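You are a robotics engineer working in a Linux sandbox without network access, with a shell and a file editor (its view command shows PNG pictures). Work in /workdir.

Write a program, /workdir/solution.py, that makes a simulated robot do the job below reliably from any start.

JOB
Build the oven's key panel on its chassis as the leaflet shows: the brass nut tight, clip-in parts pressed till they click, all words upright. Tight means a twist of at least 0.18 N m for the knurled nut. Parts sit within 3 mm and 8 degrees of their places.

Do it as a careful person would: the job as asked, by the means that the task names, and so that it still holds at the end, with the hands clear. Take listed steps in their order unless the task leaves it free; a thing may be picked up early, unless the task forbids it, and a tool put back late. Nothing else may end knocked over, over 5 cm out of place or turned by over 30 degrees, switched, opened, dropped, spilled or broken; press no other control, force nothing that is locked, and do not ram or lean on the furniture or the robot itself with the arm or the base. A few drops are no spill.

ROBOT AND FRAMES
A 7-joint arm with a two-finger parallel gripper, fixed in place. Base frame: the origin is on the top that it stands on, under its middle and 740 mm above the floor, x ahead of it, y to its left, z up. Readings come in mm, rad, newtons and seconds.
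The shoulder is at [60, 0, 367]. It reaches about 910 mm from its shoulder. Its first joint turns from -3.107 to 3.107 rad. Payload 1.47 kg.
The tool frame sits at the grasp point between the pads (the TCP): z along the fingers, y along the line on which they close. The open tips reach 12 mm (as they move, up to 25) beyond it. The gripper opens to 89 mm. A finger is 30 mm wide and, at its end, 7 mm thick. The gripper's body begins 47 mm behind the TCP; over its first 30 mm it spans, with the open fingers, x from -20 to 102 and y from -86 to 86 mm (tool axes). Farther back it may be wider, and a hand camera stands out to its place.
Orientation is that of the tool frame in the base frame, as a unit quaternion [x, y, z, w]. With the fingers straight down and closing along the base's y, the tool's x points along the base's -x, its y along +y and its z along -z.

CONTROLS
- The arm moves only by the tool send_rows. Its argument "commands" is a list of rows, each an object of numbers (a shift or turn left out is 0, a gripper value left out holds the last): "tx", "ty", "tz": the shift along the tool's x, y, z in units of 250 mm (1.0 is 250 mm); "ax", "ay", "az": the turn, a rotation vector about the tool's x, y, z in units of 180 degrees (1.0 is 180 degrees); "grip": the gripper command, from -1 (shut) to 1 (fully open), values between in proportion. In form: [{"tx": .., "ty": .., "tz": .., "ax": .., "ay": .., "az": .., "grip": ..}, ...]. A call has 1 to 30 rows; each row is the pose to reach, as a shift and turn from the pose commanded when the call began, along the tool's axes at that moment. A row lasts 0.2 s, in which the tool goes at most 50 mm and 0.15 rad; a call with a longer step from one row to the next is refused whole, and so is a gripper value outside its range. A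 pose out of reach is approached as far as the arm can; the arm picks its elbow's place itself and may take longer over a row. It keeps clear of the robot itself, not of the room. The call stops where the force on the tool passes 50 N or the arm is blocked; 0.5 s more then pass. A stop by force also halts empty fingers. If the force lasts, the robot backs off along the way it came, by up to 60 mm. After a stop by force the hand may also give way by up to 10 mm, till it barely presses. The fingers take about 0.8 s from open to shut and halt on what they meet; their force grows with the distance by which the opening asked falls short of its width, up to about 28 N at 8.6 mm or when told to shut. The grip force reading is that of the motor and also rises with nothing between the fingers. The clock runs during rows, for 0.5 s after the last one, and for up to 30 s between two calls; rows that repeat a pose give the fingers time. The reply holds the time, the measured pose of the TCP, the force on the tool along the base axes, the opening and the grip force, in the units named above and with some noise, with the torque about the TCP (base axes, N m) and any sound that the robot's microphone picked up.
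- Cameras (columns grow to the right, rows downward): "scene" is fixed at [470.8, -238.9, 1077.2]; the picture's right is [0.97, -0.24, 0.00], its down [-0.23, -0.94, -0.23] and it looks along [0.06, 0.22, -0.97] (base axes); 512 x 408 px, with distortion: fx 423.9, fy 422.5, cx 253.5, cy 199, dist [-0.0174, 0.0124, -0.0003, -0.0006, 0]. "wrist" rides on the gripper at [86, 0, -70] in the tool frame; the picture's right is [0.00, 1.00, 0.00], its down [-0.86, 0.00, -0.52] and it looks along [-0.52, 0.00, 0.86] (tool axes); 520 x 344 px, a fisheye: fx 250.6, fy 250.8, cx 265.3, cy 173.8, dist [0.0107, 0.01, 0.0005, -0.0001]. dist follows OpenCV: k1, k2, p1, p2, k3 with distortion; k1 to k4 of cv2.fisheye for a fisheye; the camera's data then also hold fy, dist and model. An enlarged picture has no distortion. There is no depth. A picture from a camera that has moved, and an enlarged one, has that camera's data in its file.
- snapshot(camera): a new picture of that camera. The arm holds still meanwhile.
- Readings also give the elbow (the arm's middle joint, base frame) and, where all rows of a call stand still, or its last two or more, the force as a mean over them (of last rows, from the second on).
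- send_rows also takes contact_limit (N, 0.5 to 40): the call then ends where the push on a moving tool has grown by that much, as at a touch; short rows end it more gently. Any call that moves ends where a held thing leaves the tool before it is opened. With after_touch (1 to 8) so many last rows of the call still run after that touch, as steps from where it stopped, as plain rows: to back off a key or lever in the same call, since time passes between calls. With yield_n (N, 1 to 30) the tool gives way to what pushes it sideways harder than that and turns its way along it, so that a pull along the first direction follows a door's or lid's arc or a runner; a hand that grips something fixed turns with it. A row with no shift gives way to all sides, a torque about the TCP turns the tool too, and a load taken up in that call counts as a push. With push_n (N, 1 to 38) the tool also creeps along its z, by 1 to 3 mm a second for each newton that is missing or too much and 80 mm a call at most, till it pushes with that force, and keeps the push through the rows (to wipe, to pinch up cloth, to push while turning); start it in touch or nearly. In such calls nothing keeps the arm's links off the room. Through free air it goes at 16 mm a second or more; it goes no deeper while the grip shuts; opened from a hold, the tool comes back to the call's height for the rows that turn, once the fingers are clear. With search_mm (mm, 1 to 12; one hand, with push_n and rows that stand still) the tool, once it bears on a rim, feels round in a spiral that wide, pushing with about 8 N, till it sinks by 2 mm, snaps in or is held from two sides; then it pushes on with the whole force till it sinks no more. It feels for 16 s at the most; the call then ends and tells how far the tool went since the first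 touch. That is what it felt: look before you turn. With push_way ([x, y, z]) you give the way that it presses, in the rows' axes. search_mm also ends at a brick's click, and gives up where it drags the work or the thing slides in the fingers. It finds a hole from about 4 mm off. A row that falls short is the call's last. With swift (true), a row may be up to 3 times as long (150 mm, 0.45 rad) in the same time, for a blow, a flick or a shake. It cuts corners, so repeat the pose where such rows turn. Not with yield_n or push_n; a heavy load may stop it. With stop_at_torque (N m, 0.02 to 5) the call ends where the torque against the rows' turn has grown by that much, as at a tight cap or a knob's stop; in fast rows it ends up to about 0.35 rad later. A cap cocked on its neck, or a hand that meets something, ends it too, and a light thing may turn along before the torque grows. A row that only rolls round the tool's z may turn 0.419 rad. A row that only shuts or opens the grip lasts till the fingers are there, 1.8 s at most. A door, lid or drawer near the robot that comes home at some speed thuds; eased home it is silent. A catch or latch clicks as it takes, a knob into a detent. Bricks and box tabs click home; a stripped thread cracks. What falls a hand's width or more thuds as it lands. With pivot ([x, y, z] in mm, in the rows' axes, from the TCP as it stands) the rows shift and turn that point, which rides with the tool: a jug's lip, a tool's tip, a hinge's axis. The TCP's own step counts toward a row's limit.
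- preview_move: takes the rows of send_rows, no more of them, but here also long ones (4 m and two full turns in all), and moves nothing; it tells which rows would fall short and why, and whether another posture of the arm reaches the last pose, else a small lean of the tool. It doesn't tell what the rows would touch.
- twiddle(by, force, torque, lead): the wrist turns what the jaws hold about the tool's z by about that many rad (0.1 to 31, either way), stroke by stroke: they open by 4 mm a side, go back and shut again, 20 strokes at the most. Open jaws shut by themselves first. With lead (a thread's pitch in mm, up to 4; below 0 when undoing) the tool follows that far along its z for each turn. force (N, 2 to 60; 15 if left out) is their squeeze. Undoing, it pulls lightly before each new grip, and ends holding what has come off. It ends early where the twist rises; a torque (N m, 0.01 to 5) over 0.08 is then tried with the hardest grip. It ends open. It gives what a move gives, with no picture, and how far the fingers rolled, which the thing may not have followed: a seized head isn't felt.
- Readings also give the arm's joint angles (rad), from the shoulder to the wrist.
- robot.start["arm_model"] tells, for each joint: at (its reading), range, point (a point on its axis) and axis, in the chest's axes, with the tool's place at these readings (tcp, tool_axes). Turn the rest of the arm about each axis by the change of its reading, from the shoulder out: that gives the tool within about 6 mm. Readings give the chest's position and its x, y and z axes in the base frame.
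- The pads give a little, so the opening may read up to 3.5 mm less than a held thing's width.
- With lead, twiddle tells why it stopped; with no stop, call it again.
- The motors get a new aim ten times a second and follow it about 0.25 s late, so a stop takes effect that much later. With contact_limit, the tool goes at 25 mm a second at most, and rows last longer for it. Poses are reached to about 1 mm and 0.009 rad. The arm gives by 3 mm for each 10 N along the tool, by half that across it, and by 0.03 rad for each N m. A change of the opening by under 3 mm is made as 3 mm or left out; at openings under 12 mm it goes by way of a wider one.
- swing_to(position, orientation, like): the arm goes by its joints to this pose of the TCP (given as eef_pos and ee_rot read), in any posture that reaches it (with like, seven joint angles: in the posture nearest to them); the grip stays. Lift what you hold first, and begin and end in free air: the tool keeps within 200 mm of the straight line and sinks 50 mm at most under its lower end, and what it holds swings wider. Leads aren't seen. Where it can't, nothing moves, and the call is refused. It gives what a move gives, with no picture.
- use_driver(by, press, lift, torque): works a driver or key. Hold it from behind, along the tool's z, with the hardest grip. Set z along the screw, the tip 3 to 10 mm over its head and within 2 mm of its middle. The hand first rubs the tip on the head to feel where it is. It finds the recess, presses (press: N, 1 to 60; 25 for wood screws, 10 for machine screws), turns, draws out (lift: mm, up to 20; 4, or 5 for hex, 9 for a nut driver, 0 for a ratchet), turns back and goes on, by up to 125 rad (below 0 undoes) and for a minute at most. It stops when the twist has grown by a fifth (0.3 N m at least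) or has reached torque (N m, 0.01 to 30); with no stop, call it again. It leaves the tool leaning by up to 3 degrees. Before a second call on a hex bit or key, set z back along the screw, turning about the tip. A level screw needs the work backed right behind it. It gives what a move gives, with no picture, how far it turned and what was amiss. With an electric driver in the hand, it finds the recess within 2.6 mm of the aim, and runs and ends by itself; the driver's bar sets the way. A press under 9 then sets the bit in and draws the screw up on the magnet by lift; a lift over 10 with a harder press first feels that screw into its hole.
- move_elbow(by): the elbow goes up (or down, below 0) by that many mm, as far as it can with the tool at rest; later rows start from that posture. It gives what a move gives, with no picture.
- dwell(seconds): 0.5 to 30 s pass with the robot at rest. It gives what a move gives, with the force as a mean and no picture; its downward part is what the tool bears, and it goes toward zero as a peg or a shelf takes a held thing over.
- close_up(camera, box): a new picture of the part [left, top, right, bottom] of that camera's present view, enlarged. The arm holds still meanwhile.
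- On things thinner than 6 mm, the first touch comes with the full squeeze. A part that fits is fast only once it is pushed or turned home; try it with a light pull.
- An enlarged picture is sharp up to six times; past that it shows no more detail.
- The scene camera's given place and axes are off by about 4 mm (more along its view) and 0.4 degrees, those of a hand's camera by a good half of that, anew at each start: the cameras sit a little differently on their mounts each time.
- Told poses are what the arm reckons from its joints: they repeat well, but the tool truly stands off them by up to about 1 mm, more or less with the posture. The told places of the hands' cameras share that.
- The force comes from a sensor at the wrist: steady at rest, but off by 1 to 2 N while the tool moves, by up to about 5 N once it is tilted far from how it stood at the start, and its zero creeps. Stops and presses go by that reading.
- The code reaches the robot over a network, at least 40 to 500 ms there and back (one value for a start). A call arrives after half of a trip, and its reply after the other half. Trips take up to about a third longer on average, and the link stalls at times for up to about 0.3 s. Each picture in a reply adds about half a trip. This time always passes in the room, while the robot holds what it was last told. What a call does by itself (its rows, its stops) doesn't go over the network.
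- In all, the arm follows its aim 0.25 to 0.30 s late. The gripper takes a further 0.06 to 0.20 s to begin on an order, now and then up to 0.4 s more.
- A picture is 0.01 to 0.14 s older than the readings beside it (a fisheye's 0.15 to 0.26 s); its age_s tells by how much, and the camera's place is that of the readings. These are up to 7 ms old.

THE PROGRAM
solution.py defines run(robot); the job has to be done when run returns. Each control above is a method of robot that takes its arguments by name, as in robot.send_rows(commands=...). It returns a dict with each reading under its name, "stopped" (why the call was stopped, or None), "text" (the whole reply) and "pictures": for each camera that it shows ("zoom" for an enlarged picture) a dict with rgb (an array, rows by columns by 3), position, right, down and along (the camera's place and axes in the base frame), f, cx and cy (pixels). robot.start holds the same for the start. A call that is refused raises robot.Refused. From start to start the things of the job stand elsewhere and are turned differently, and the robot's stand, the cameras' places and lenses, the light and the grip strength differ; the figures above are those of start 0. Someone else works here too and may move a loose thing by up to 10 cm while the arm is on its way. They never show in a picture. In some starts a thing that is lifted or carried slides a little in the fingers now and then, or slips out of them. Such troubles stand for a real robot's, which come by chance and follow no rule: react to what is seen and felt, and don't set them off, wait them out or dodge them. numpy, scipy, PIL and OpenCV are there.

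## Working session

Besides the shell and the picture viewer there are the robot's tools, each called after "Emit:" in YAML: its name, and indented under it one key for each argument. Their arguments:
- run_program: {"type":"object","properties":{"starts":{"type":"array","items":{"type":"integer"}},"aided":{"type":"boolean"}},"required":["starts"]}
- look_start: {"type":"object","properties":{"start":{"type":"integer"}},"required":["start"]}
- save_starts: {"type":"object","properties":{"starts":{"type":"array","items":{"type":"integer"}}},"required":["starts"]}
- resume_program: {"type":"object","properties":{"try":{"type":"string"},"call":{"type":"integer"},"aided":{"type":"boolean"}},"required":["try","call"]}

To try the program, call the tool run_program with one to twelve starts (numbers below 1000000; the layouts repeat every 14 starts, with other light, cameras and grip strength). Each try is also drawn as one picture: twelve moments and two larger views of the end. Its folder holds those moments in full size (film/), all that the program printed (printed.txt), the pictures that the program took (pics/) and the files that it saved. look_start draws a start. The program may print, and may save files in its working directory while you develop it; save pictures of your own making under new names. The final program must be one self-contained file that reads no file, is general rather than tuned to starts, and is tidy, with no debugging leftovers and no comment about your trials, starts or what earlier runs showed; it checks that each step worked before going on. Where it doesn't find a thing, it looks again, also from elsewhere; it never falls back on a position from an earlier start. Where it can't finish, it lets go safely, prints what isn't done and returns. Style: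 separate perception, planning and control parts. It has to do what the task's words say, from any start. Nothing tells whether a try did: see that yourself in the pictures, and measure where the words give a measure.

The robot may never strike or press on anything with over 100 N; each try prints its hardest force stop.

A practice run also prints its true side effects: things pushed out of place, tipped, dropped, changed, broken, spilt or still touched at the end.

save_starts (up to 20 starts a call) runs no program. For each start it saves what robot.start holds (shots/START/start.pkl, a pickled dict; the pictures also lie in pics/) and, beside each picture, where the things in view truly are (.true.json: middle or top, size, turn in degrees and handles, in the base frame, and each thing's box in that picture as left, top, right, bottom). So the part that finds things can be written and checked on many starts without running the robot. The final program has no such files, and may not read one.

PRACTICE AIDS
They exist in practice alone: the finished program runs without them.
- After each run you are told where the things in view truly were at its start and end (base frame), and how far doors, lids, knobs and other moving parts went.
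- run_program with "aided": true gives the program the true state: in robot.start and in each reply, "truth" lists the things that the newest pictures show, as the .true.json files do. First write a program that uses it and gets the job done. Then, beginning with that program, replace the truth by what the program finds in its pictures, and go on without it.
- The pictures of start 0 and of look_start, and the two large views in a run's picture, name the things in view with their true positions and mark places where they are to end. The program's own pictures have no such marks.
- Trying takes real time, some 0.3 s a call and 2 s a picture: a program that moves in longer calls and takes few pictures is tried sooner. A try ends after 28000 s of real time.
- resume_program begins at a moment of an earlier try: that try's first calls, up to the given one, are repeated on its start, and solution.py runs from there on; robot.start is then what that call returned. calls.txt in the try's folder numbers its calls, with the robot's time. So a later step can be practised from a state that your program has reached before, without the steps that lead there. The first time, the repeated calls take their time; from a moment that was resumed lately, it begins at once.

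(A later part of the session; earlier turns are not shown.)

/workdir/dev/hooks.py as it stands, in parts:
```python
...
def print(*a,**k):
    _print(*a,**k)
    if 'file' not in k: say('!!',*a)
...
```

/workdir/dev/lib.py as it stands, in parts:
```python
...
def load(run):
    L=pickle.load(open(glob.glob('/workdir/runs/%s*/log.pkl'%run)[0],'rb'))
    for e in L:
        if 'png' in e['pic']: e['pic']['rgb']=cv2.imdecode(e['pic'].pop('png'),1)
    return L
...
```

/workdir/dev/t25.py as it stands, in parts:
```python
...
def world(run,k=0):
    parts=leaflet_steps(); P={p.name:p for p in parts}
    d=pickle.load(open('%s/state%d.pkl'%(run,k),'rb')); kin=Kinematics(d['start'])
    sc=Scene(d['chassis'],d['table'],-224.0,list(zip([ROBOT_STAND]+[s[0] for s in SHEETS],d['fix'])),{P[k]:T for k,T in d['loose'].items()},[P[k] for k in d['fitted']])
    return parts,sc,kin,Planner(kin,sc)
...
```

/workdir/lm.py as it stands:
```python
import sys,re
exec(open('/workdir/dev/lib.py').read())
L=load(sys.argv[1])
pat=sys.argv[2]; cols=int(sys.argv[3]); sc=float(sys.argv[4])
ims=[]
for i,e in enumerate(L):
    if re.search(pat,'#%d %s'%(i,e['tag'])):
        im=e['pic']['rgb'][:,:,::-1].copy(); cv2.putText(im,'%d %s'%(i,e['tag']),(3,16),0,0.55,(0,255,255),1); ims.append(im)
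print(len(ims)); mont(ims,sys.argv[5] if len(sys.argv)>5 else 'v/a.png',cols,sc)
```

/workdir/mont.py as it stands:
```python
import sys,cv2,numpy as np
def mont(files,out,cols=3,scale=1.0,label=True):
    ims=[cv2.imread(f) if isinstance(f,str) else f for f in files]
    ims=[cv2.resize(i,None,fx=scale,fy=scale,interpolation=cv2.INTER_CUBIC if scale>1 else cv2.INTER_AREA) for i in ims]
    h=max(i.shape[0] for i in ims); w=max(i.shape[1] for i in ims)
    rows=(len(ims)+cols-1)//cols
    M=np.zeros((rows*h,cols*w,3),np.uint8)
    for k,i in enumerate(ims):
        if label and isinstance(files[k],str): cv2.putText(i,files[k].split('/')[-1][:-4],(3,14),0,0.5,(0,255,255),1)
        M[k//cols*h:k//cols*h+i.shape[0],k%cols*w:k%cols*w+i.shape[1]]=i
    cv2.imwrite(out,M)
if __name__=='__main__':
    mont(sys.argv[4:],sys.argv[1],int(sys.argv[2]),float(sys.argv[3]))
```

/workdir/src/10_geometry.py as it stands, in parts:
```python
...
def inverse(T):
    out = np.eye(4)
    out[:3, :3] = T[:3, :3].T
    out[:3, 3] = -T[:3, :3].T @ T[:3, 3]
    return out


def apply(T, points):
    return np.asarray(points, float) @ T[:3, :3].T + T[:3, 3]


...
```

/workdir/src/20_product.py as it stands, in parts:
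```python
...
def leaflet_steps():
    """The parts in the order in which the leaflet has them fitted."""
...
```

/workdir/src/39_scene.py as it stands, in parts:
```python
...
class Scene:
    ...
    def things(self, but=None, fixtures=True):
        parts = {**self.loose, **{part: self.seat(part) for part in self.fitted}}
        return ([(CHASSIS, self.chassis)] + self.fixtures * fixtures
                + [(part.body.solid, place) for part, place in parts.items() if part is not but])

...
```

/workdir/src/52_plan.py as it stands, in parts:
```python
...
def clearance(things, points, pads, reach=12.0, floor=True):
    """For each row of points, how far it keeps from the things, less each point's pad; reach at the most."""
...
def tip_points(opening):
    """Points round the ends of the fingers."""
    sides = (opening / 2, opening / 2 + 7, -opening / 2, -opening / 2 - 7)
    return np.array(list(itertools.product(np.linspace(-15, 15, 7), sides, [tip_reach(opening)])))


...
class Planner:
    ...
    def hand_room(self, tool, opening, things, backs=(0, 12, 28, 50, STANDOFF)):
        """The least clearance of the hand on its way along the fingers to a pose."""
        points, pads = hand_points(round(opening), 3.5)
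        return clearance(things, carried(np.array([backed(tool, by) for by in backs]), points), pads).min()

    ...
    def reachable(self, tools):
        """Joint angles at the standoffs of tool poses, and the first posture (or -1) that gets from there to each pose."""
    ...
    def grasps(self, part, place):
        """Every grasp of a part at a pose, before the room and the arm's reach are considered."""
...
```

```bash
cd /workdir && sed -n 1020,1056p runs/022_start43/trace.txt | cut -c1-330; sed -n 1076,1082p runs/022_start43/trace.txt | cut -c1-330;  sed -n 1101,1107p runs/022_start43/trace.txt | cut -c1-330; sed -n 1126,1132p runs/022_start43/trace.txt | cut -c1-330; python3 lm.py 022_start43 'sight OPEN' 4 0.7
```

```text
903 close_up #79 scan_round/scan OPEN key
look_for OPEN key [219.77 152.74  -0.01] up [-0.  0.  1.] True
904 send_rows experiment/take t=1092.3 p=[244.8, 96.8, 348.6] F=[1.2, 0.2, 0.1] T=[0.0, 0.18, -0.02] o=36.5 g=0 
905 swing_to  travel/swing t=1094.2 p=[234.3, 158.4, 109.4] F=[1.3, 0.2, -0.6] T=[-0.01, 0.2, -0.04] o=36.5 g=0 
906 send_rows experiment/take t=1095.6 p=[225.5, 155.3, 62.8] F=[1.1, -0.1, -0.2] T=[0.04, 0.16, -0.03] o=36.5 g=0 
907 close_up #80 take/sight OPEN key
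  sight OPEN key  q 0.73 True [-0.1  -2.71] 0.3 at [219.68 150.04  -0.01]
grasp OPEN key direct False cost 8.5 open 36 [ 0.7  -0.1   0.    2.91  0.12  0.54  0.2 ]
908 send_rows take/close_on t=1097.7 p=[222.2, 150.9, 44.6] F=[1.0, -0.3, 1.4] T=[0.03, 0.15, -0.03] o=36.5 g=0 STOP 
909 send_rows take/close_on t=1098.5 p=[222.2, 150.8, 44.8] F=[1.2, 0.0, -0.1] T=[0.0, 0.2, -0.03] o=36.5 g=0 
!! OPEN key: the jaws did not get it
910 send_rows experiment/withdraw t=1100.0 p=[221.5, 150.6, 119.2] F=[1.3, 0.0, -0.5] T=[0.02, 0.2, -0.03] o=36.5 g=0 
911 send_rows experiment/look_for t=1101.4 p=[221.5, 150.6, 119.0] F=[1.2, 0.0, -0.5] T=[0.01, 0.18, -0.03] o=88.8 g=0 
912 swing_to  travel/swing t=1105.1 p=[220.0, 172.7, 132.0] F=[1.7, 0.5, -0.2] T=[-0.05, 0.22, -0.12] o=88.8 g=0 
913 dwell     go/rest t=1106.2 p=[219.9, 172.6, 131.9] F=[1.8, 0.5, -0.3] T=[-0.06, 0.24, -0.13] o=88.8 g=0 
914 close_up #81 look_for/hunt OPEN key
915 swing_to  travel/swing t=1109.7 p=[256.8, 150.1, 127.5] F=[0.7, 0.1, -0.2] T=[0.01, 0.11, -0.02] o=88.8 g=0 
916 dwell     go/rest t=1110.8 p=[256.8, 150.1, 127.5] F=[0.7, 0.1, -0.2] T=[0.01, 0.11, -0.02] o=88.8 g=0 
917 close_up #82 look_for/hunt OPEN key
918 swing_to  travel/swing t=1112.9 p=[219.9, 187.0, 127.5] F=[1.3, -0.1, 0.2] T=[0.01, 0.21, -0.03] o=88.8 g=0 
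919 dwell     go/rest t=1114.0 p=[220.5, 187.0, 127.7] F=[1.2, 0.1, 0.0] T=[0.0, 0.18, -0.04] o=88.8 g=0 
920 close_up #83 look_for/hunt OPEN key
921 swing_to  travel/swing t=1117.5 p=[242.1, 150.2, 132.0] F=[0.9, -0.1, -1.2] T=[0.03, 0.2, -0.02] o=88.8 g=0 
922 dwell     go/rest t=1118.5 p=[242.1, 150.4, 132.0] F=[1.0, 0.0, -1.2] T=[0.02, 0.2, -0.02] o=88.8 g=0 
923 close_up #84 look_for/hunt OPEN key
  hunt OPEN key 4 at [219.68 150.04  18.  ] q 0.96 True centre [220.18 150.58   9.  ] up [-0. -0.  1.]
look_for OPEN key [220.18 150.58   0.  ] up [-0. -0.  1.] True
924 send_rows experiment/take t=1127.6 p=[242.1, 150.4, 132.0] F=[0.9, 0.1, -1.2] T=[0.01, 0.19, -0.01] o=31.5 g=0 
925 swing_to  travel/swing t=1130.9 p=[219.2, 150.7, 109.0] F=[1.1, 0.2, 0.0] T=[-0.02, 0.15, -0.01] o=31.5 g=0 
926 send_rows experiment/take t=1132.5 p=[220.5, 150.6, 60.6] F=[0.8, 0.1, 0.0] T=[-0.01, 0.13, -0.02] o=31.5 g=0 
927 close_up #85 take/sight OPEN key
  sight OPEN key  q 0.59 True [1.3  0.19] -0.1 at [221.48 150.77   0.  ]
grasp OPEN key direct False cost 9.0 open 32 [-0.15  0.28  1.1   2.66  2.5  -0.43 -2.  ]
928 send_rows take/close_on t=1134.5 p=[221.0, 150.4, 42.4] F=[-0.4, 0.3, 4.8] T=[-0.13, 0.1, -0.02] o=31.5 g=0 STOP 
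929 send_rows take/close_on t=1135.3 p=[221.0, 150.4, 42.4] F=[-0.3, 0.2, 4.6] T=[-0.1, 0.12, -0.03] o=31.5 g=0 
!! OPEN key: the jaws did not get it
930 send_rows experiment/withdraw t=1136.7 p=[221.4, 150.3, 116.9] F=[1.0, 0.0, -0.2] T=[0.0, 0.14, -0.01] o=31.5 g=0 
948 close_up #90 take/sight OPEN key
  sight OPEN key  q 0.72 True [0.06 0.29] -0.2 at [219.66 151.9    0.  ]
grasp OPEN key direct False cost 10.5 open 36 [-0.13  0.88  0.95  2.15  2.5  -0.97  0.92]
949 send_rows take/close_on t=1176.1 p=[230.7, 156.1, 46.6] F=[1.2, -0.2, -0.2] T=[-0.03, 0.19, -0.04] o=36.5 g=0 STOP 
950 send_rows take/close_on t=1176.9 p=[230.7, 156.2, 46.6] F=[1.1, -0.2, -0.5] T=[-0.02, 0.19, -0.04] o=36.5 g=0 
!! OPEN key: the jaws did not get it
951 send_rows experiment/withdraw t=1178.3 p=[230.0, 155.7, 121.9] F=[1.0, -0.1, -1.1] T=[0.0, 0.2, -0.05] o=36.5 g=0 
968 close_up #95 take/sight OPEN key
  sight OPEN key  q 0.78 True [-0.02  0.43] -0.2 at [219.61 151.91   0.  ]
grasp OPEN key direct False cost 12.1 open 36 [-0.15  0.66  0.7   2.24 -0.25  1.19 -2.71]
969 send_rows take/close_on t=1211.3 p=[238.9, 159.3, 45.8] F=[0.8, 0.2, -0.7] T=[-0.13, 0.3, -0.05] o=36.0 g=0 STOP 
970 send_rows take/close_on t=1212.1 p=[239.3, 159.5, 45.7] F=[0.9, 0.3, -0.9] T=[-0.12, 0.29, -0.05] o=36.0 g=0 
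!! OPEN key: the jaws did not get it
971 send_rows experiment/withdraw t=1213.5 p=[239.2, 159.4, 120.7] F=[1.3, 0.4, -1.9] T=[-0.11, 0.31, -0.03] o=36.0 g=0 
988 close_up #100 take/sight OPEN key
  sight OPEN key  q 0.59 True [-0.72 -0.27] -0.0 at [218.74 151.46   0.  ]
grasp OPEN key direct False cost 11.4 open 44.955656463595844 [0.59 0.04 0.   2.78 0.27 0.65 0.25]
989 send_rows take/close_on t=1252.6 p=[225.6, 152.1, 38.5] F=[0.8, -0.1, 0.6] T=[0.01, 0.13, -0.02] o=45.2 g=0 STOP 
990 send_rows take/close_on t=1253.6 p=[225.6, 152.0, 38.6] F=[0.7, 0.0, -0.1] T=[0.02, 0.12, -0.03] o=45.2 g=0 
!! OPEN key: the jaws did not get it
991 send_rows experiment/withdraw t=1255.1 p=[225.3, 151.5, 114.2] F=[0.5, -0.1, -0.9] T=[0.05, 0.12, -0.03] o=45.2 g=0 
12
```

View /workdir/v/a.png

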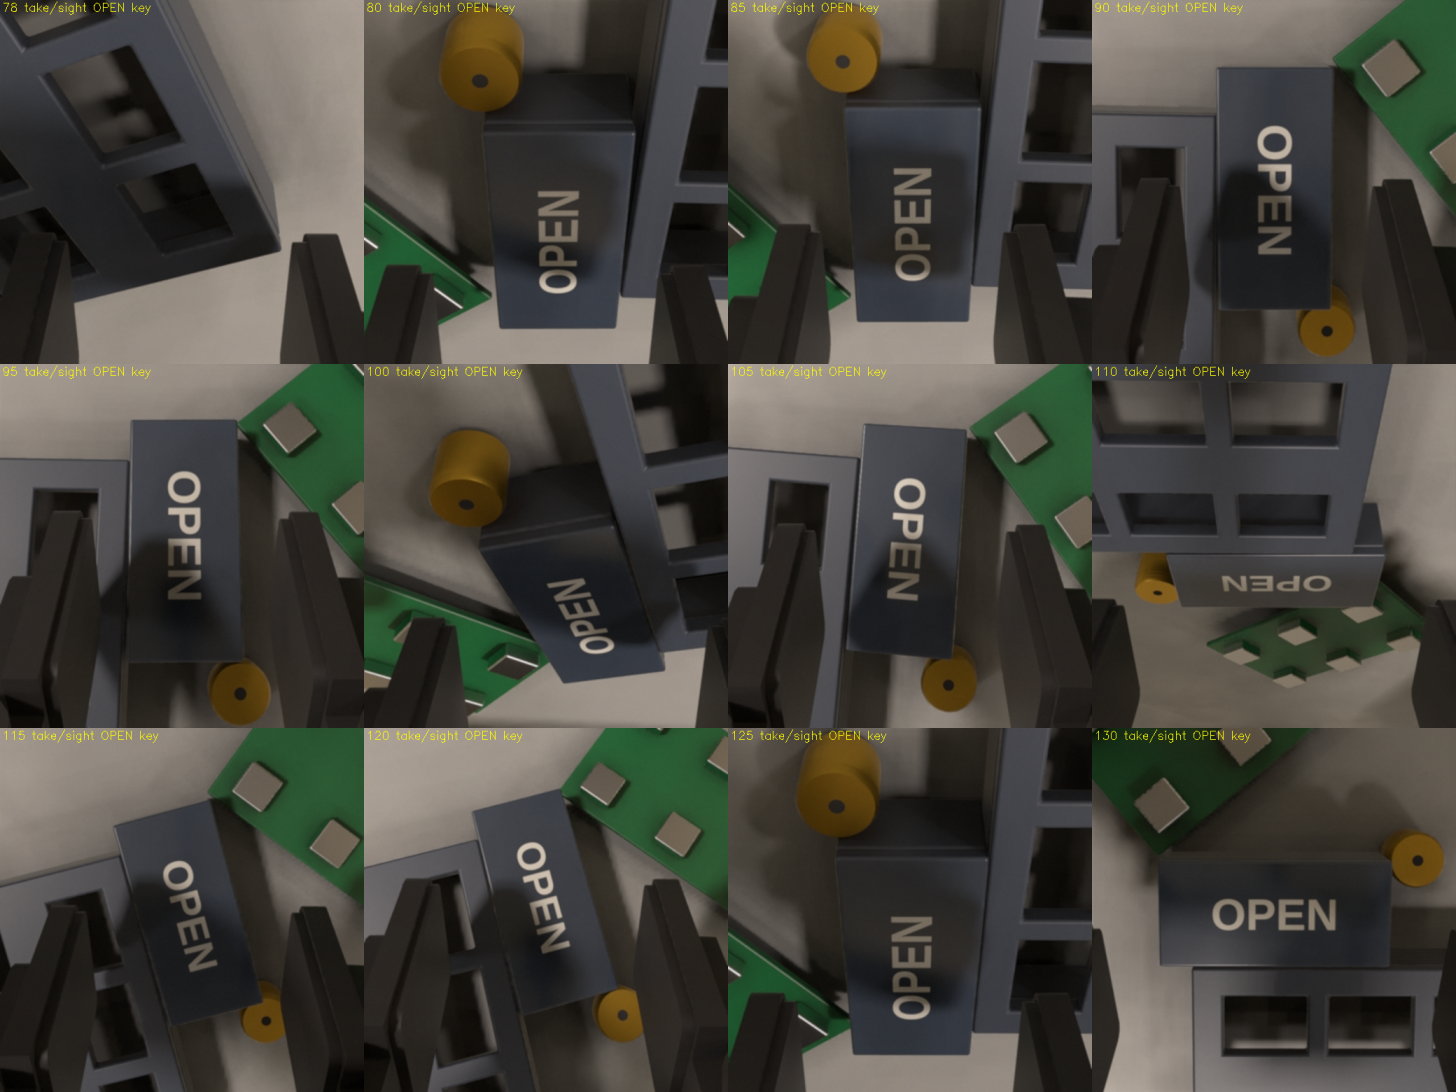

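```bash
cd /workdir && cat dev/e14.py; python3 - <<'E'
import pickle,numpy as np
np.set_printoptions(precision=1,suppress=True)
L=pickle.load(open('runs/022_start43/log.pkl','rb'))
for i in (79,80,81,84):
    e=L[i]; print(i,e['tag'],{k:v[:3,3] for k,v in e['loose'].items() if v[0,3]<330}); print([(t['name'],t.get('middle') or t.get('top')) for t in (e['truth'] or [])])
E
```

```text
_carry=Fitter.carry; RNG=[None]; DROPPED=set()
def _dropping(self,part,goal):
    arm,g,rng=self.arm,self.grasp,RNG[0]
    if g.direct and part not in DROPPED:
        DROPPED.add(part)
        path=self.planner.carry(part,g,arm.joints,arm.aim@inverse(g.hold),goal) if rng.random()<PDROP else None
        if path is not None and len(path)>7:
            k=int(rng.integers(len(path)//2,len(path)+1))-1; tip=part.name=='timer knob' and rng.random()<0.3
            arm.move(path[0],*path[:k]); rest=list(path[k:k+3])
            if tip:
                c=apply(arm.aim@inverse(g.hold),part.body.centre); ax=arm.aim[:3,1]
                T=shifted(pose(c,ax*0.87)@pose(-c)@arm.aim,14*UP)
                j=arm.kinematics.trace(list(arm.poses([T],45)),arm.joints)
                if j is not None and self.planner.arm_room(j,g.widths[0]+14,self.scene.things(part))[2:].min()>5: arm.move(T); rest=[T,T]
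                else: tip=False
            say('DROP',part.name,'row',k,'of',len(path),'tip',tip,'at',apply(inverse(self.scene.chassis),(arm.aim@inverse(g.hold))[:3,3]))
            arm.move(*rest,opening=min(g.widths[0]+14,89),hold=2)
            self.release(part,path[k]@inverse(g.hold),'fallen'); raise Setback('dropped on purpose')
    return _carry(self,part,goal)
Fitter.carry=_dropping
PDROP=1.0
def experiment(robot):
    arm=Arm(robot); sv=Surveyor(arm,leaflet_steps()); sv.find_bench(); sv.survey(); f=Fitter(arm,sv)
    RNG[0]=np.random.default_rng(int(abs(sv.scene.chassis[0,3]*1000))%9973)
    for part in sv.wanted:
        if part.name not in('scale ring','left spring','right spring','knurled nut','timer knob','OPEN key'): continue
        if part.joint=='thread' and RNG[0].random()<0.5: say('PRETEND'); DROPPED.add(part); sv.scene.loose[part]=sv.scene.loose[part]@part.body.flip
        try: f.fit(part)
        except Impasse as e:
            print('IMPASSE',e); f.grasp=None; f.withdraw(part); sv.parts=[p for p in sv.parts if p is not part]
    arm.move(shifted(arm.aim,100*UP))
79 scan_round/scan OPEN key {'display cover': array([147.7, 371.9,  -0.1]), 'switch board': array([184.5, 197. ,  -0.2]), 'key frame': array([260.3,  29.6,  -0.1]), 'beeper': array([247.4, 175.2,  -0. ])}
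[('scale ring', None), ('coil spring', None), ('display board', None), ('display cover', None), ('switch board', None), ('key frame', None), ('thaw key cap', None), ('power key cap', None), ('timer key cap', None), ('minus key cap', None), ('plate key cap', None), ('plus key cap', None), ('round beeper', None), ('knurled nut', None), ('timer knob', None), ('stop key cap', None)]
80 take/sight OPEN key {'display cover': array([147.7, 371.9,  -0.1]), 'switch board': array([184.5, 197. ,  -0.2]), 'key frame': array([260.3,  29.6,  -0.1]), 'beeper': array([247.4, 175.2,  -0. ]), 'OPEN key': array([219.8, 152.7,  -0. ])}
[('scale ring', None), ('coil spring', None), ('display board', None), ('display cover', None), ('switch board', None), ('key frame', None), ('thaw key cap', None), ('power key cap', None), ('timer key cap', None), ('minus key cap', None), ('plate key cap', None), ('plus key cap', None), ('round beeper', None), ('knurled nut', None), ('timer knob', None), ('stop key cap', None)]
81 look_for/hunt OPEN key {'display cover': array([147.7, 371.9,  -0.1]), 'switch board': array([184.5, 197. ,  -0.2]), 'key frame': array([260.3,  29.6,  -0.1]), 'beeper': array([247.4, 175.2,  -0. ])}
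[('scale ring', None), ('coil spring', None), ('display board', None), ('display cover', None), ('switch board', None), ('key frame', None), ('thaw key cap', None), ('power key cap', None), ('timer key cap', None), ('minus key cap', None), ('plate key cap', None), ('plus key cap', None), ('round beeper', None), ('knurled nut', None), ('timer knob', None), ('stop key cap', None)]
84 look_for/hunt OPEN key {'display cover': array([147.7, 371.9,  -0.1]), 'switch board': array([184.5, 197. ,  -0.2]), 'key frame': array([260.3,  29.6,  -0.1]), 'beeper': array([247.4, 175.2,  -0. ])}
[('scale ring', None), ('coil spring', None), ('display board', None), ('display cover', None), ('switch board', None), ('key frame', None), ('thaw key cap', None), ('power key cap', None), ('timer key cap', None), ('minus key cap', None), ('plate key cap', None), ('plus key cap', None), ('round beeper', None), ('knurled nut', None), ('timer knob', None), ('stop key cap', None)]
```

```bash
cd /workdir && grep -n "no way there" runs/022_start43/trace.txt | head -3; awk 'NR>=405 && NR<=470' runs/022_start43/trace.txt | cut -c1-260; grep -c . runs/022_start43/trace.txt; grep -n STOP runs/022_start43/trace.txt | cut -c1-220 | head -40
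```

```text
394:309 REFUSED travel/swing swing_to was refused: it found no way there; nothing moved
429:338 REFUSED travel/swing swing_to was refused: it found no way there; nothing moved
431:340 REFUSED travel/swing swing_to was refused: it found no way there; nothing moved
319 dwell     go/rest t=906.0 p=[333.0, -91.6, 128.1] F=[0.6, 0.2, -0.1] T=[-0.01, 0.1, 0.0] o=88.8 g=0 
320 close_up #74 look_for/hunt knurled nut
321 swing_to  travel/swing t=908.2 p=[370.0, -54.8, 127.5] F=[0.9, -0.4, -0.2] T=[0.06, 0.15, -0.01] o=88.8 g=0 
322 dwell     go/rest t=909.3 p=[369.8, -55.0, 127.6] F=[0.9, -0.2, -0.3] T=[0.03, 0.14, 0.0] o=88.8 g=0 
323 close_up #75 look_for/hunt knurled nut
324 swing_to  travel/swing t=911.6 p=[332.4, -17.4, 127.6] F=[1.2, -0.1, 0.0] T=[0.02, 0.18, -0.03] o=88.8 g=0 
325 dwell     go/rest t=912.6 p=[332.6, -17.5, 127.7] F=[1.2, 0.0, 0.0] T=[0.01, 0.18, -0.03] o=88.8 g=0 
326 close_up #76 look_for/hunt knurled nut
327 swing_to  travel/swing t=918.1 p=[328.0, -57.0, 133.8] F=[1.0, -0.2, -0.5] T=[0.03, 0.16, -0.02] o=88.8 g=0 
328 dwell     go/rest t=919.1 p=[328.0, -57.0, 133.8] F=[1.0, -0.1, -0.5] T=[0.03, 0.16, -0.03] o=88.8 g=0 
329 close_up #77 look_for/hunt knurled nut
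  hunt knurled nut 4 at [332.85 -54.5   18.  ] q 0.68 True centre [331.06 -53.1   12.75] up [ 1.  0. -0.]
look_for knurled nut [334.23 -56.3   12.75] up [ 1.  0. -0.] True
330 send_rows experiment/take t=926.1 p=[328.0, -57.0, 133.8] F=[1.0, -0.1, -0.5] T=[0.02, 0.15, -0.03] o=33.5 g=0 
331 swing_to  travel/swing t=931.2 p=[307.4, -29.1, 102.0] F=[1.2, 0.1, 0.3] T=[-0.01, 0.19, -0.04] o=33.5 g=0 
332 send_rows experiment/take t=932.6 p=[316.0, -37.6, 55.8] F=[1.3, 0.0, 0.4] T=[0.03, 0.2, -0.05] o=33.5 g=0 
grasp knurled nut direct False cost 9.0 open 33.5 [-0.3  -0.09  0.    2.99 -1.53  0.12 -1.14]
333 send_rows take/close_on t=934.4 p=[321.3, -42.0, 29.6] F=[1.3, 0.1, 0.5] T=[0.0, 0.21, -0.05] o=33.5 g=0 
334 send_rows take/close_on t=935.6 p=[321.2, -41.9, 29.7] F=[1.2, 0.1, 0.6] T=[0.0, 0.2, -0.05] o=25.2 g=28 
335 send_rows take/close_on t=936.6 p=[320.7, -42.6, 44.8] F=[1.4, 0.0, 0.0] T=[0.01, 0.22, -0.05] o=25.2 g=28 
  carry None [-0.34  0.29  0.07  2.74 -2.23  0.19 -0.41]
336 send_rows carry/withdraw t=940.7 p=[320.9, -42.4, 119.7] F=[1.4, 0.2, -0.2] T=[-0.02, 0.21, -0.06] o=25.2 g=28 
  carry None [-0.22 -0.18 -0.1   3.02 -1.18  0.15 -1.51]
337 send_rows carry/withdraw t=943.0 p=[320.7, -42.4, 194.1] F=[1.2, -0.1, -0.3] T=[0.02, 0.19, -0.05] o=25.2 g=28 
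338 REFUSED travel/swing swing_to was refused: it found no way there; nothing moved
339 swing_to  travel/swing t=945.3 p=[261.7, 38.0, 53.7] F=[0.9, -0.5, -0.5] T=[0.09, 0.14, -0.01] o=25.2 g=28 
340 REFUSED travel/swing swing_to was refused: it found no way there; nothing moved
341 swing_to  travel/swing t=946.6 p=[270.3, 172.9, 67.0] F=[0.3, -0.5, -0.6] T=[0.08, 0.05, 0.01] o=25.2 g=28 
342 REFUSED travel/swing swing_to was refused: it found no way there; nothing moved
343 REFUSED travel/swing swing_to was refused: it found no way there; nothing moved
344 swing_to  travel/swing t=947.6 p=[287.8, 205.3, 91.3] F=[-0.1, -0.4, 0.0] T=[0.04, 0.0, -0.03] o=25.2 g=28 
345 REFUSED travel/swing swing_to was refused: it found no way there; nothing moved
346 REFUSED travel/swing swing_to was refused: it found no way there; nothing moved
347 REFUSED travel/swing swing_to was refused: it found no way there; nothing moved
348 REFUSED travel/swing swing_to was refused: it found no way there; nothing moved
349 REFUSED travel/swing swing_to was refused: it found no way there; nothing moved
350 swing_to  travel/swing t=948.8 p=[296.2, 215.2, 101.6] F=[-0.7, 0.0, -0.2] T=[-0.01, -0.05, -0.07] o=25.2 g=28 
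351 REFUSED travel/swing swing_to was refused: it found no way there; nothing moved
352 REFUSED travel/swing swing_to was refused: it found no way there; nothing moved
353 REFUSED travel/swing swing_to was refused: it found no way there; nothing moved
354 REFUSED travel/swing swing_to was refused: it found no way there; nothing moved
355 REFUSED travel/swing swing_to was refused: it found no way there; nothing moved
356 swing_to  travel/swing t=949.9 p=[304.6, 223.8, 112.5] F=[-0.2, -0.1, -0.1] T=[-0.01, 0.0, -0.03] o=25.2 g=28 
357 REFUSED travel/swing swing_to was refused: it found no way there; nothing moved
358 REFUSED travel/swing swing_to was refused: it found no way there; nothing moved
359 REFUSED travel/swing swing_to was refused: it found no way there; nothing moved
360 REFUSED travel/swing swing_to was refused: it found no way there; nothing moved
361 REFUSED travel/swing swing_to was refused: it found no way there; nothing moved
362 REFUSED travel/swing swing_to was refused: it found no way there; nothing moved
363 send_rows travel/swing t=951.7 p=[319.4, 236.9, 134.0] F=[-0.3, 0.1, 0.2] T=[-0.06, 0.0, -0.05] o=25.2 g=28 
364 REFUSED travel/swing swing_to was refused: it found no way there; nothing moved
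365 REFUSED travel/swing swing_to was refused: it found no way there; nothing moved
366 REFUSED travel/swing swing_to was refused: it found no way there; nothing moved
367 REFUSED travel/swing swing_to was refused: it found no way there; nothing moved
368 REFUSED travel/swing swing_to was refused: it found no way there; nothing moved
369 REFUSED travel/swing swing_to was refused: it found no way there; nothing moved
370 send_rows travel/swing t=953.4 p=[331.8, 245.1, 151.4] F=[-0.5, 0.2, 0.2] T=[-0.09, -0.01, -0.06] o=25.2 g=28 
371 REFUSED travel/swing swing_to was refused: it found no way there; nothing moved
372 REFUSED travel/swing swing_to was refused: it found no way there; nothing moved
373 REFUSED travel/swing swing_to was refused: it found no way there; nothing moved
374 REFUSED travel/swing swing_to was refused: it found no way there; nothing moved
375 REFUSED travel/swing swing_to was refused: it found no way there; nothing moved
376 REFUSED travel/swing swing_to was refused: it found no way there; nothing moved
377 send_rows travel/swing t=955.2 p=[340.9, 249.9, 165.4] F=[-0.4, 0.4, 0.2] T=[-0.11, 0.0, -0.07] o=25.2 g=28 
378 REFUSED travel/swing swing_to was refused: it found no way there; nothing moved
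379 REFUSED travel/swing swing_to was refused: it found no way there; nothing moved
1379
121:107 send_rows enter/feel t=170.8 p=[449.7, 74.3, 64.9] F=[0.2, 0.0, -0.7] T=[0.01, 0.04, 0.0] o=45.5 g=28 STOP 
159:130 send_rows enter/feel t=198.9 p=[437.6, -0.8, 55.9] F=[0.5, -0.1, 0.4] T=[0.01, 0.08, 0.01] o=10.8 g=28 STOP 
181:144 send_rows set_down/feel t=220.2 p=[554.9, -59.6, 36.1] F=[1.0, 0.2, 0.3] T=[-0.04, 0.11, -0.03] o=10.8 g=28 STOP 
226:177 send_rows set_down/feel t=280.8 p=[723.7, 199.0, 30.7] F=[-0.2, 0.0, 0.6] T=[0.03, -0.03, -0.01] o=25.2 g=28 STOP 
254:200 send_rows set_down/feel t=321.6 p=[716.3, 206.5, 26.3] F=[-0.6, 0.7, 2.0] T=[-0.22, 0.02, -0.14] o=25.2 g=28 STOP 
290:229 send_rows enter/feel t=368.4 p=[449.2, 73.4, 67.4] F=[0.0, -0.5, -0.6] T=[0.02, 0.05, 0.0] o=26.0 g=28 STOP 
335:266 send_rows set_down/feel t=792.1 p=[568.9, 38.9, 28.5] F=[0.4, -0.3, 1.0] T=[0.03, 0.14, -0.01] o=26.0 g=28 STOP 
369:293 send_rows enter/feel t=839.2 p=[449.9, 73.4, 58.9] F=[0.7, -0.2, 0.0] T=[0.0, 0.17, 0.0] o=25.5 g=28 STOP 
379:298 send_rows set_down/feel t=856.4 p=[330.8, -51.9, 26.6] F=[1.2, -0.1, 0.0] T=[0.02, 0.16, 0.0] o=25.5 g=28 STOP 
399:314 send_rows set_down/feel t=899.3 p=[344.0, -65.4, 32.0] F=[0.0, -0.7, 0.2] T=[0.09, 0.09, 0.0] o=25.2 g=28 STOP 
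1028:908 send_rows take/close_on t=1097.7 p=[222.2, 150.9, 44.6] F=[1.0, -0.3, 1.4] T=[0.03, 0.15, -0.03] o=36.5 g=0 STOP 
1053:928 send_rows take/close_on t=1134.5 p=[221.0, 150.4, 42.4] F=[-0.4, 0.3, 4.8] T=[-0.13, 0.1, -0.02] o=31.5 g=0 STOP 
1079:949 send_rows take/close_on t=1176.1 p=[230.7, 156.1, 46.6] F=[1.2, -0.2, -0.2] T=[-0.03, 0.19, -0.04] o=36.5 g=0 STOP 
1104:969 send_rows take/close_on t=1211.3 p=[238.9, 159.3, 45.8] F=[0.8, 0.2, -0.7] T=[-0.13, 0.3, -0.05] o=36.0 g=0 STOP 
1129:989 send_rows take/close_on t=1252.6 p=[225.6, 152.1, 38.5] F=[0.8, -0.1, 0.6] T=[0.01, 0.13, -0.02] o=45.2 g=0 STOP 
1154:1009 send_rows take/close_on t=1287.4 p=[229.1, 159.9, 44.2] F=[0.6, -0.2, -0.6] T=[-0.09, 0.23, -0.08] o=38.0 g=0 STOP 
1179:1029 send_rows take/close_on t=1329.6 p=[226.5, 133.6, 40.2] F=[-0.4, -0.2, 1.6] T=[0.05, -0.06, -0.02] o=65.5 g=0 STOP 
1205:1050 send_rows take/close_on t=1370.9 p=[231.0, 153.7, 45.1] F=[0.7, 0.2, -1.1] T=[-0.02, 0.16, -0.01] o=44.5 g=0 STOP 
1230:1070 send_rows take/close_on t=1407.5 p=[229.4, 153.1, 33.9] F=[0.0, -0.2, 1.2] T=[-0.09, 0.29, -0.05] o=45.2 g=1 STOP 
1255:1090 send_rows take/close_on t=1448.8 p=[221.1, 152.2, 44.9] F=[0.2, 0.0, 1.2] T=[-0.07, 0.1, -0.03] o=36.5 g=0 STOP 
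1286:1115 send_rows set_down/feel t=1497.7 p=[300.5, 231.8, 59.9] F=[-0.8, 0.4, 0.8] T=[0.0, -0.05, -0.05] o=56.0 g=28 STOP 
1291:1118 send_rows set_down/feel t=1504.3 p=[287.2, 126.5, 52.6] F=[-0.1, 0.4, -0.3] T=[0.02, 0.02, -0.01] o=56.0 g=28 STOP 
1296:1121 send_rows set_down/feel t=1513.9 p=[314.8, -53.9, 34.6] F=[-0.5, 0.3, 0.7] T=[-0.03, -0.02, -0.04] o=56.0 g=27 STOP 
1314:1133 send_rows set_down/feel t=1535.8 p=[719.7, 66.9, 28.9] F=[-0.2, 0.5, 0.9] T=[-0.06, -0.02, -0.03] o=36.8 g=28 STOP 
1364:1171 send_rows enter/feel t=1598.5 p=[450.1, 73.5, 66.3] F=[0.3, 0.6, 0.4] T=[-0.05, 0.06, -0.01] o=36.0 g=28 STOP 
```

```bash
cd /workdir && cat dev/t30.py; cat dev/ed.py; grep -E "hunt left|look_for left|!! left" runs/022_start50/trace.txt | cut -c1-200 | head -12; grep -E "hunt right|look_for right" runs/022_start45/trace.txt | cut -c1-200 | head -4
```

```text
exec(open('/workdir/dev/t26.py').read().split("if __name__=='__main__':\n  out")[0])
exec(open('/workdir/dev/t25.py').read().split("if __name__")[0].split('\n',1)[1])
F={}
for f in glob.glob('/tmp/found?.pkl'): F.update(pickle.load(open(f,'rb')))
Q={int(l[1:].split()[0]):float(re.search(r'q (-?[\d.]+)',l).group(1)) for f in ('/tmp/h0.txt','/tmp/h1.txt') for l in open(f) if l[0]=='#'}
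kin=Kinematics(pickle.load(open('/workdir/runs/019_start43/state0.pkl','rb'))['start'])
for k in sorted(F):
    b=P[H[k]['part']].body; pl_,ly=b.tidied(F[k]),b.on_face(F[k]); F[k]=ly if np.abs(apply(pl_, b.corners()) - apply(ly, b.corners()))[:, 2].max() < 2.8 else pl_
    if k%2!=int(sys.argv[1]) or Q[k]<0.5 or stands(F[k]) or (len(sys.argv)>2 and str(k) not in sys.argv[2].split(',')): continue
    part,views,sc=case(H[k]); sc.loose={p:T for p,T in sc.loose.items() if np.abs(T[2,3])<1 and np.linalg.norm((T-F[k])[:2,3])>25+(max(p.body.size)+max(part.body.size))/2 and np.abs(apply(inverse(sc.chassis),T[:3,3])[0])>100}
    sc.loose[part]=F[k]; pl=Planner(kin,sc); msg=[]; j=kin.solve(tool_pose((500,0,250),0))[0][0]
    job(pl,part,j,msg); print('#%d'%k,part.name,'z %.0f tilt %.0f'%(apply(F[k],part.body.centre)[2],np.degrees(np.arccos(F[k][2,2]))),re.sub(r' \d+ rows \d+mm top \d+ q2 \S+ q4 \S+','',' '.join(msg)),flush=True)
def sub(f,a,b,n=1):
    f=f if '/' in f else [x for x in __import__('glob').glob('/workdir/src/%s*'%f)][0]
    s=open(f).read(); assert a in s,(f,a); open(f,'w').write(s.replace(a,b,n))
def between(f,a,b,new):
    f=f if '/' in f else [x for x in __import__('glob').glob('/workdir/src/%s*'%f)][0]
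    s=open(f).read(); i=s.index(a); j=s.index(b,i) if b else len(s); open(f,'w').write(s[:i]+new+s[j:])
!! left spring: dropped on purpose
 98 close_up #25 look_for/hunt left spring
101 close_up #26 look_for/hunt left spring
104 close_up #27 look_for/hunt left spring
107 close_up #28 look_for/hunt left spring
  hunt left spring 4 at [490.79 -40.65  18.  ] q 0.73 True centre [473.04 -44.76   5.5 ] up [1. 0. 0.]
look_for left spring [473.93 -37.82   5.5 ] up [1. 0. 0.] True
!! left spring: no way to take it was found
111 close_up #29 look_for/hunt left spring
114 close_up #30 look_for/hunt left spring
117 close_up #31 look_for/hunt left spring
120 close_up #32 look_for/hunt left spring
look_for right spring [282.47 105.25  -0.01] up [-0.  0.  1.] True
202 close_up #47 look_for/hunt right spring
205 close_up #48 look_for/hunt right spring
208 close_up #49 look_for/hunt right spring
```

```bash
cd /workdir && cat dev/t25.py | head -50; cat > dev/t32.py <<'E'
import sys,pickle,glob
exec(''.join(open(f).read() for f in sorted(glob.glob('/workdir/src/*.py'))))
np.set_printoptions(precision=1,suppress=True,linewidth=200)
parts=leaflet_steps(); P={p.name:p for p in parts}
for run,name in (('022_start50','left spring'),('022_start45','right spring')):
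    L=pickle.load(open(f'/workdir/runs/{run}/log.pkl','rb'))
    for i,e in enumerate(L):
        h=e.get('hunt')
        if h and h['part']==name:
            c=inverse(e['chassis'])
            tr=[t for t in e['truth'] or [] if 'spring' in t['name']]
            print(run,i,'q %.2f'%h['q'],'centre',apply(c@h['pose'],P[name].body.centre),'axis',(c@h['pose'])[:3,2],[ (apply(c,t[[k for k in t if 'mid' in k or 'pos' in k or 'top' in k][0]])) for t in tr][:2] if tr else '')
print(tr[:1])
E
python3 dev/t32.py | head -40
```

```text
exec(open('/workdir/dev/lib.py').read())
import time
def world(run,k=0):
    parts=leaflet_steps(); P={p.name:p for p in parts}
    d=pickle.load(open('%s/state%d.pkl'%(run,k),'rb')); kin=Kinematics(d['start'])
    sc=Scene(d['chassis'],d['table'],-224.0,list(zip([ROBOT_STAND]+[s[0] for s in SHEETS],d['fix'])),{P[k]:T for k,T in d['loose'].items()},[P[k] for k in d['fitted']])
    return parts,sc,kin,Planner(kin,sc)
def do_carry(pl,part,g,goal,msg):
    t=time.time(); start=shifted(g.place,15*UP); j=pl.kinematics.follow((start@g.hold)[None],g.joints[None])[0][0]
    path=pl.carry(part,g,j,start,goal)
    if path is None:
        msg.append('second'); start=backed(start@g.hold,75)@inverse(g.hold); j=pl.kinematics.follow((start@g.hold)[None],g.joints[None])[0][0]
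        path=pl.carry(part,g,j,start,goal)
    if path is None: msg.append('NO PATH %.1fs'%(time.time()-t)); return pl.reachable([goal@g.hold])[0][0]
    A=pl.kinematics.trace(path,j)
    msg.append('%d rows %.0fmm top %.0f q2 %.1f q4 %.1f %.1fs'%(len(path),np.linalg.norm(np.diff(path[:,:2,3],axis=0),axis=1).sum(),(path@inverse(g.hold))[:,2,3].max(),A[-1,2],A[-1,4],time.time()-t))
    return A[-1]
def job(pl,part,j,msg):
    sc=pl.scene
    for _ in range(5):
        t=time.time(); g=pl.grasp(part,j)
        if g is None: msg.append('NO GRASP'); return j
        msg.append('| %s c%.1f p%.0f %.1fs'%('D' if g.direct else 'I',g.cost,np.degrees(np.arcsin(g.tool[2,0])),time.time()-t)); sc.loose.pop(part)
        if g.direct: return do_carry(pl,part,g,shifted(sc.seat(part),(part.body.entry+9)*UP),msg)
        t=time.time(); spot=next(pl.rest_spots(part,g,g.place[:3,3]*(1,1,0)),None)
        if spot is None: msg.append('NO SPOT'); return j
        msg.append('spot %.1fs p%.0f'%(time.time()-t,np.degrees(np.arcsin((g.landing[0]@g.hold)[2,0]))))
        j=do_carry(pl,part,g,shifted(spot@g.landing[0],30*UP),msg); sc.loose[part]=spot@g.landing[1]
    msg.append('LOOP'); return j
if __name__=='__main__':
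  for run in sorted(glob.glob('/workdir/runs/'+sys.argv[1])):
    parts,sc,kin,pl=world(run); j=kin.solve(tool_pose((500,0,250),0))[0][0]; print(run[-7:])
    for part in parts:
        if part not in sc.loose: continue
        msg=[]; at=sc.loose[part][:2,3].round(); j=job(pl,part,j,msg); sc.loose.pop(part,None); sc.fitted.append(part)
        s=' '.join(msg)
        if len(sys.argv)>2 or 'NO' in s or 'LOOP' in s or 'second' in s: print('  ',part.name,at,s,flush=True)Traceback (most recent call last):
  File "/workdir/dev/t32.py", line 12, in <module>
    print(run,i,'q %.2f'%h['q'],'centre',apply(c@h['pose'],P[name].body.centre),'axis',(c@h['pose'])[:3,2],[ (apply(c,t[[k for k in t if 'mid' in k or 'pos' in k or 'top' in k][0]])) for t in tr][:2] if tr else '')
                                                                                                              ~~~~~^^^^^^^^^^^^^^^^^^^^^^^^^^^^^^^^^^^^^^^^^^^^^^^^^^^^^^^^^^^^^^^^^^
  File "<string>", line 53, in apply
ValueError: matmul: Input operand 1 has a mismatch in its core dimension 0, with gufunc signature (n?,k),(k,m?)->(n?,m?) (size 3 is different from 2)
```

```bash
cd /workdir && cat > dev/t32.py <<'E'
exec(open('/workdir/dev/lib.py').read())
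np.set_printoptions(precision=1,suppress=True,linewidth=200)
parts=leaflet_steps(); P={p.name:p for p in parts}
for run,name in (('022_start50','left spring'),('022_start45','right spring')):
    L=pickle.load(open(f'/workdir/runs/{run}/log.pkl','rb'))
    for i,e in enumerate(L):
        h=e.get('hunt')
        if h and h['part']==name:
            c=inverse(e['chassis'])
            tr=[t for t in e['truth'] or [] if 'spring' in t['name']]
            print(run,i,'q %.2f'%h['q'],'centre',apply(c@h['pose'],P[name].body.centre),'axis',(c@h['pose'])[:3,2])
    print(tr)
E
python3 dev/t32.py | head -60; python3 lm.py 022_start50 'hunt left spring' 4 0.6 | tail -1
```

```text
022_start50 28 q 0.73 centre [ -76.7 -107.2  -18.7] axis [-0.1 -1.  -0. ]
022_start50 32 q 0.74 centre [ -77.1 -107.7  -18.7] axis [0. 1. 0.]
022_start50 36 q 0.68 centre [ -75.5 -106.3  -17.2] axis [-0. -0.  1.]
022_start50 49 q 0.74 centre [ -77.1 -106.8  -18.7] axis [0.1 1.  0. ]
022_start50 53 q 0.71 centre [ -76.8 -107.1  -17.2] axis [-0. -0.  1.]
022_start50 58 q 0.78 centre [-76.8 -97.8 -18.7] axis [-0.2  1.   0. ]
[{'name': 'coil spring', 'centre': [598.0, 247.0, 7.0], 'size': [11.0, 11.0, 14.0], 'yaw': -44.0, 'tilt': 0, 'foot_top_z': [0.0, 14.0]}, {'name': 'coil spring', 'centre': [473.0, -35.0, 5.0], 'size': [11.0, 11.0, 14.0], 'yaw': -171.0, 'tilt': 90, 'foot_top_z': [-2.0, 13.0]}]
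022_start45 50 q 0.86 centre [-58.9 -65.6  -4.4] axis [ 0. -0.  1.]
022_start45 54 q 0.85 centre [-58.9 -65.6  -4.2] axis [ 0. -0.  1.]
022_start45 58 q 0.86 centre [-58.9 -65.3  -4.5] axis [ 0. -0.  1.]
022_start45 62 q 0.83 centre [-58.7 -65.5  -5.3] axis [ 0. -0.  1.]
022_start45 66 q 0.82 centre [-58.9 -65.6  -4.3] axis [ 0. -0.  1.]
022_start45 70 q 0.84 centre [-58.9 -65.5  -4.5] axis [ 0. -0.  1.]
022_start45 74 q 0.84 centre [-58.8 -65.7  -4.2] axis [ 0. -0.  1.]
022_start45 78 q 0.82 centre [-59.  -65.8  -4.6] axis [ 0. -0.  1.]
022_start45 82 q 0.86 centre [-59.  -65.8  -4.6] axis [ 0. -0.  1.]
022_start45 86 q 0.85 centre [-58.9 -65.5  -4.3] axis [ 0. -0.  1.]
022_start45 90 q 0.84 centre [-58.9 -65.6  -4.2] axis [ 0. -0.  1.]
[{'name': 'coil spring', 'centre': [391.0, 48.0, 19.0], 'size': [11.0, 11.0, 14.0], 'yaw': -47.0, 'tilt': 0, 'foot_top_z': [12.0, 26.0]}, {'name': 'coil spring', 'centre': [437.0, -2.0, 31.0], 'size': [11.0, 11.0, 14.0], 'yaw': -85.0, 'tilt': 0, 'foot_top_z': [24.0, 38.0]}]
24
```

```bash
cd /workdir && cat > dev/t33.py <<'E'
exec(open('/workdir/dev/t25.py').read().split("if __name__")[0])
np.set_printoptions(precision=1,suppress=True,linewidth=200)
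def scene_at(run,i):
    parts,sc,kin,pl=world('/workdir/runs/'+run); P={p.name:p for p in parts}
    e=pickle.load(open(f'/workdir/runs/{run}/log.pkl','rb'))[i]
    sc.loose={P[k]:T for k,T in e['loose'].items()}; sc.fitted=[P[k] for k in e['fitted']]; part=P[e['hunt']['part']]; sc.loose[part]=e['hunt']['pose']
    return part,sc,kin,pl
if __name__=='__main__':
  for run,i in (('022_start50',28),('022_start45',50)):
    part,sc,kin,pl=scene_at(run,i); things=sc.things(part)
    G=list(pl.grasps(part,sc.loose[part])); print(len(G))
    tips=clearance(things,np.array([apply(g.tool,tip_points(round(g.opening))) for g in G]),0.0,2.0); print('tips ok',(tips>0.8).sum(),tips.max())
    G=[g for g,t in zip(G,tips) if t>0.8]
    if G:
        J,post=pl.reachable([g.tool for g in G]); print('reach',(post>=0).sum())
        r0=np.array([pl.hand_room(g.tool,g.opening,things,(0,)) for g in G]); r=np.array([pl.hand_room(g.tool,g.opening,things) for g in G]); print(np.sort(r0)[-5:],np.sort(r)[-5:])
    print({p.name:apply(inverse(sc.chassis),T[:3,3]) for p,T in sc.loose.items() if np.linalg.norm((T-sc.loose[part])[:2,3])<90})
E
OMP_NUM_THREADS=1 python3 dev/t33.py
```

```text
3522
tips ok 654 2.0
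reach 608
[-0.3 -0.1 -0.1 -0.1 -0.1] [-0.3 -0.1 -0.1 -0.1 -0.1]
{'START key': array([ -87.4, -144.1,  -24.3]), 'left spring': array([ -75.8, -100.3,  -18.7])}
86382
tips ok 245 2.0
reach 245
[0.1 0.1 0.1 0.2 0.2] [0.1 0.1 0.1 0.2 0.2]
{'OPEN key': array([-92. , -90.1, -24.1]), 'right spring': array([-59.1, -65.6, -11.4])}
```

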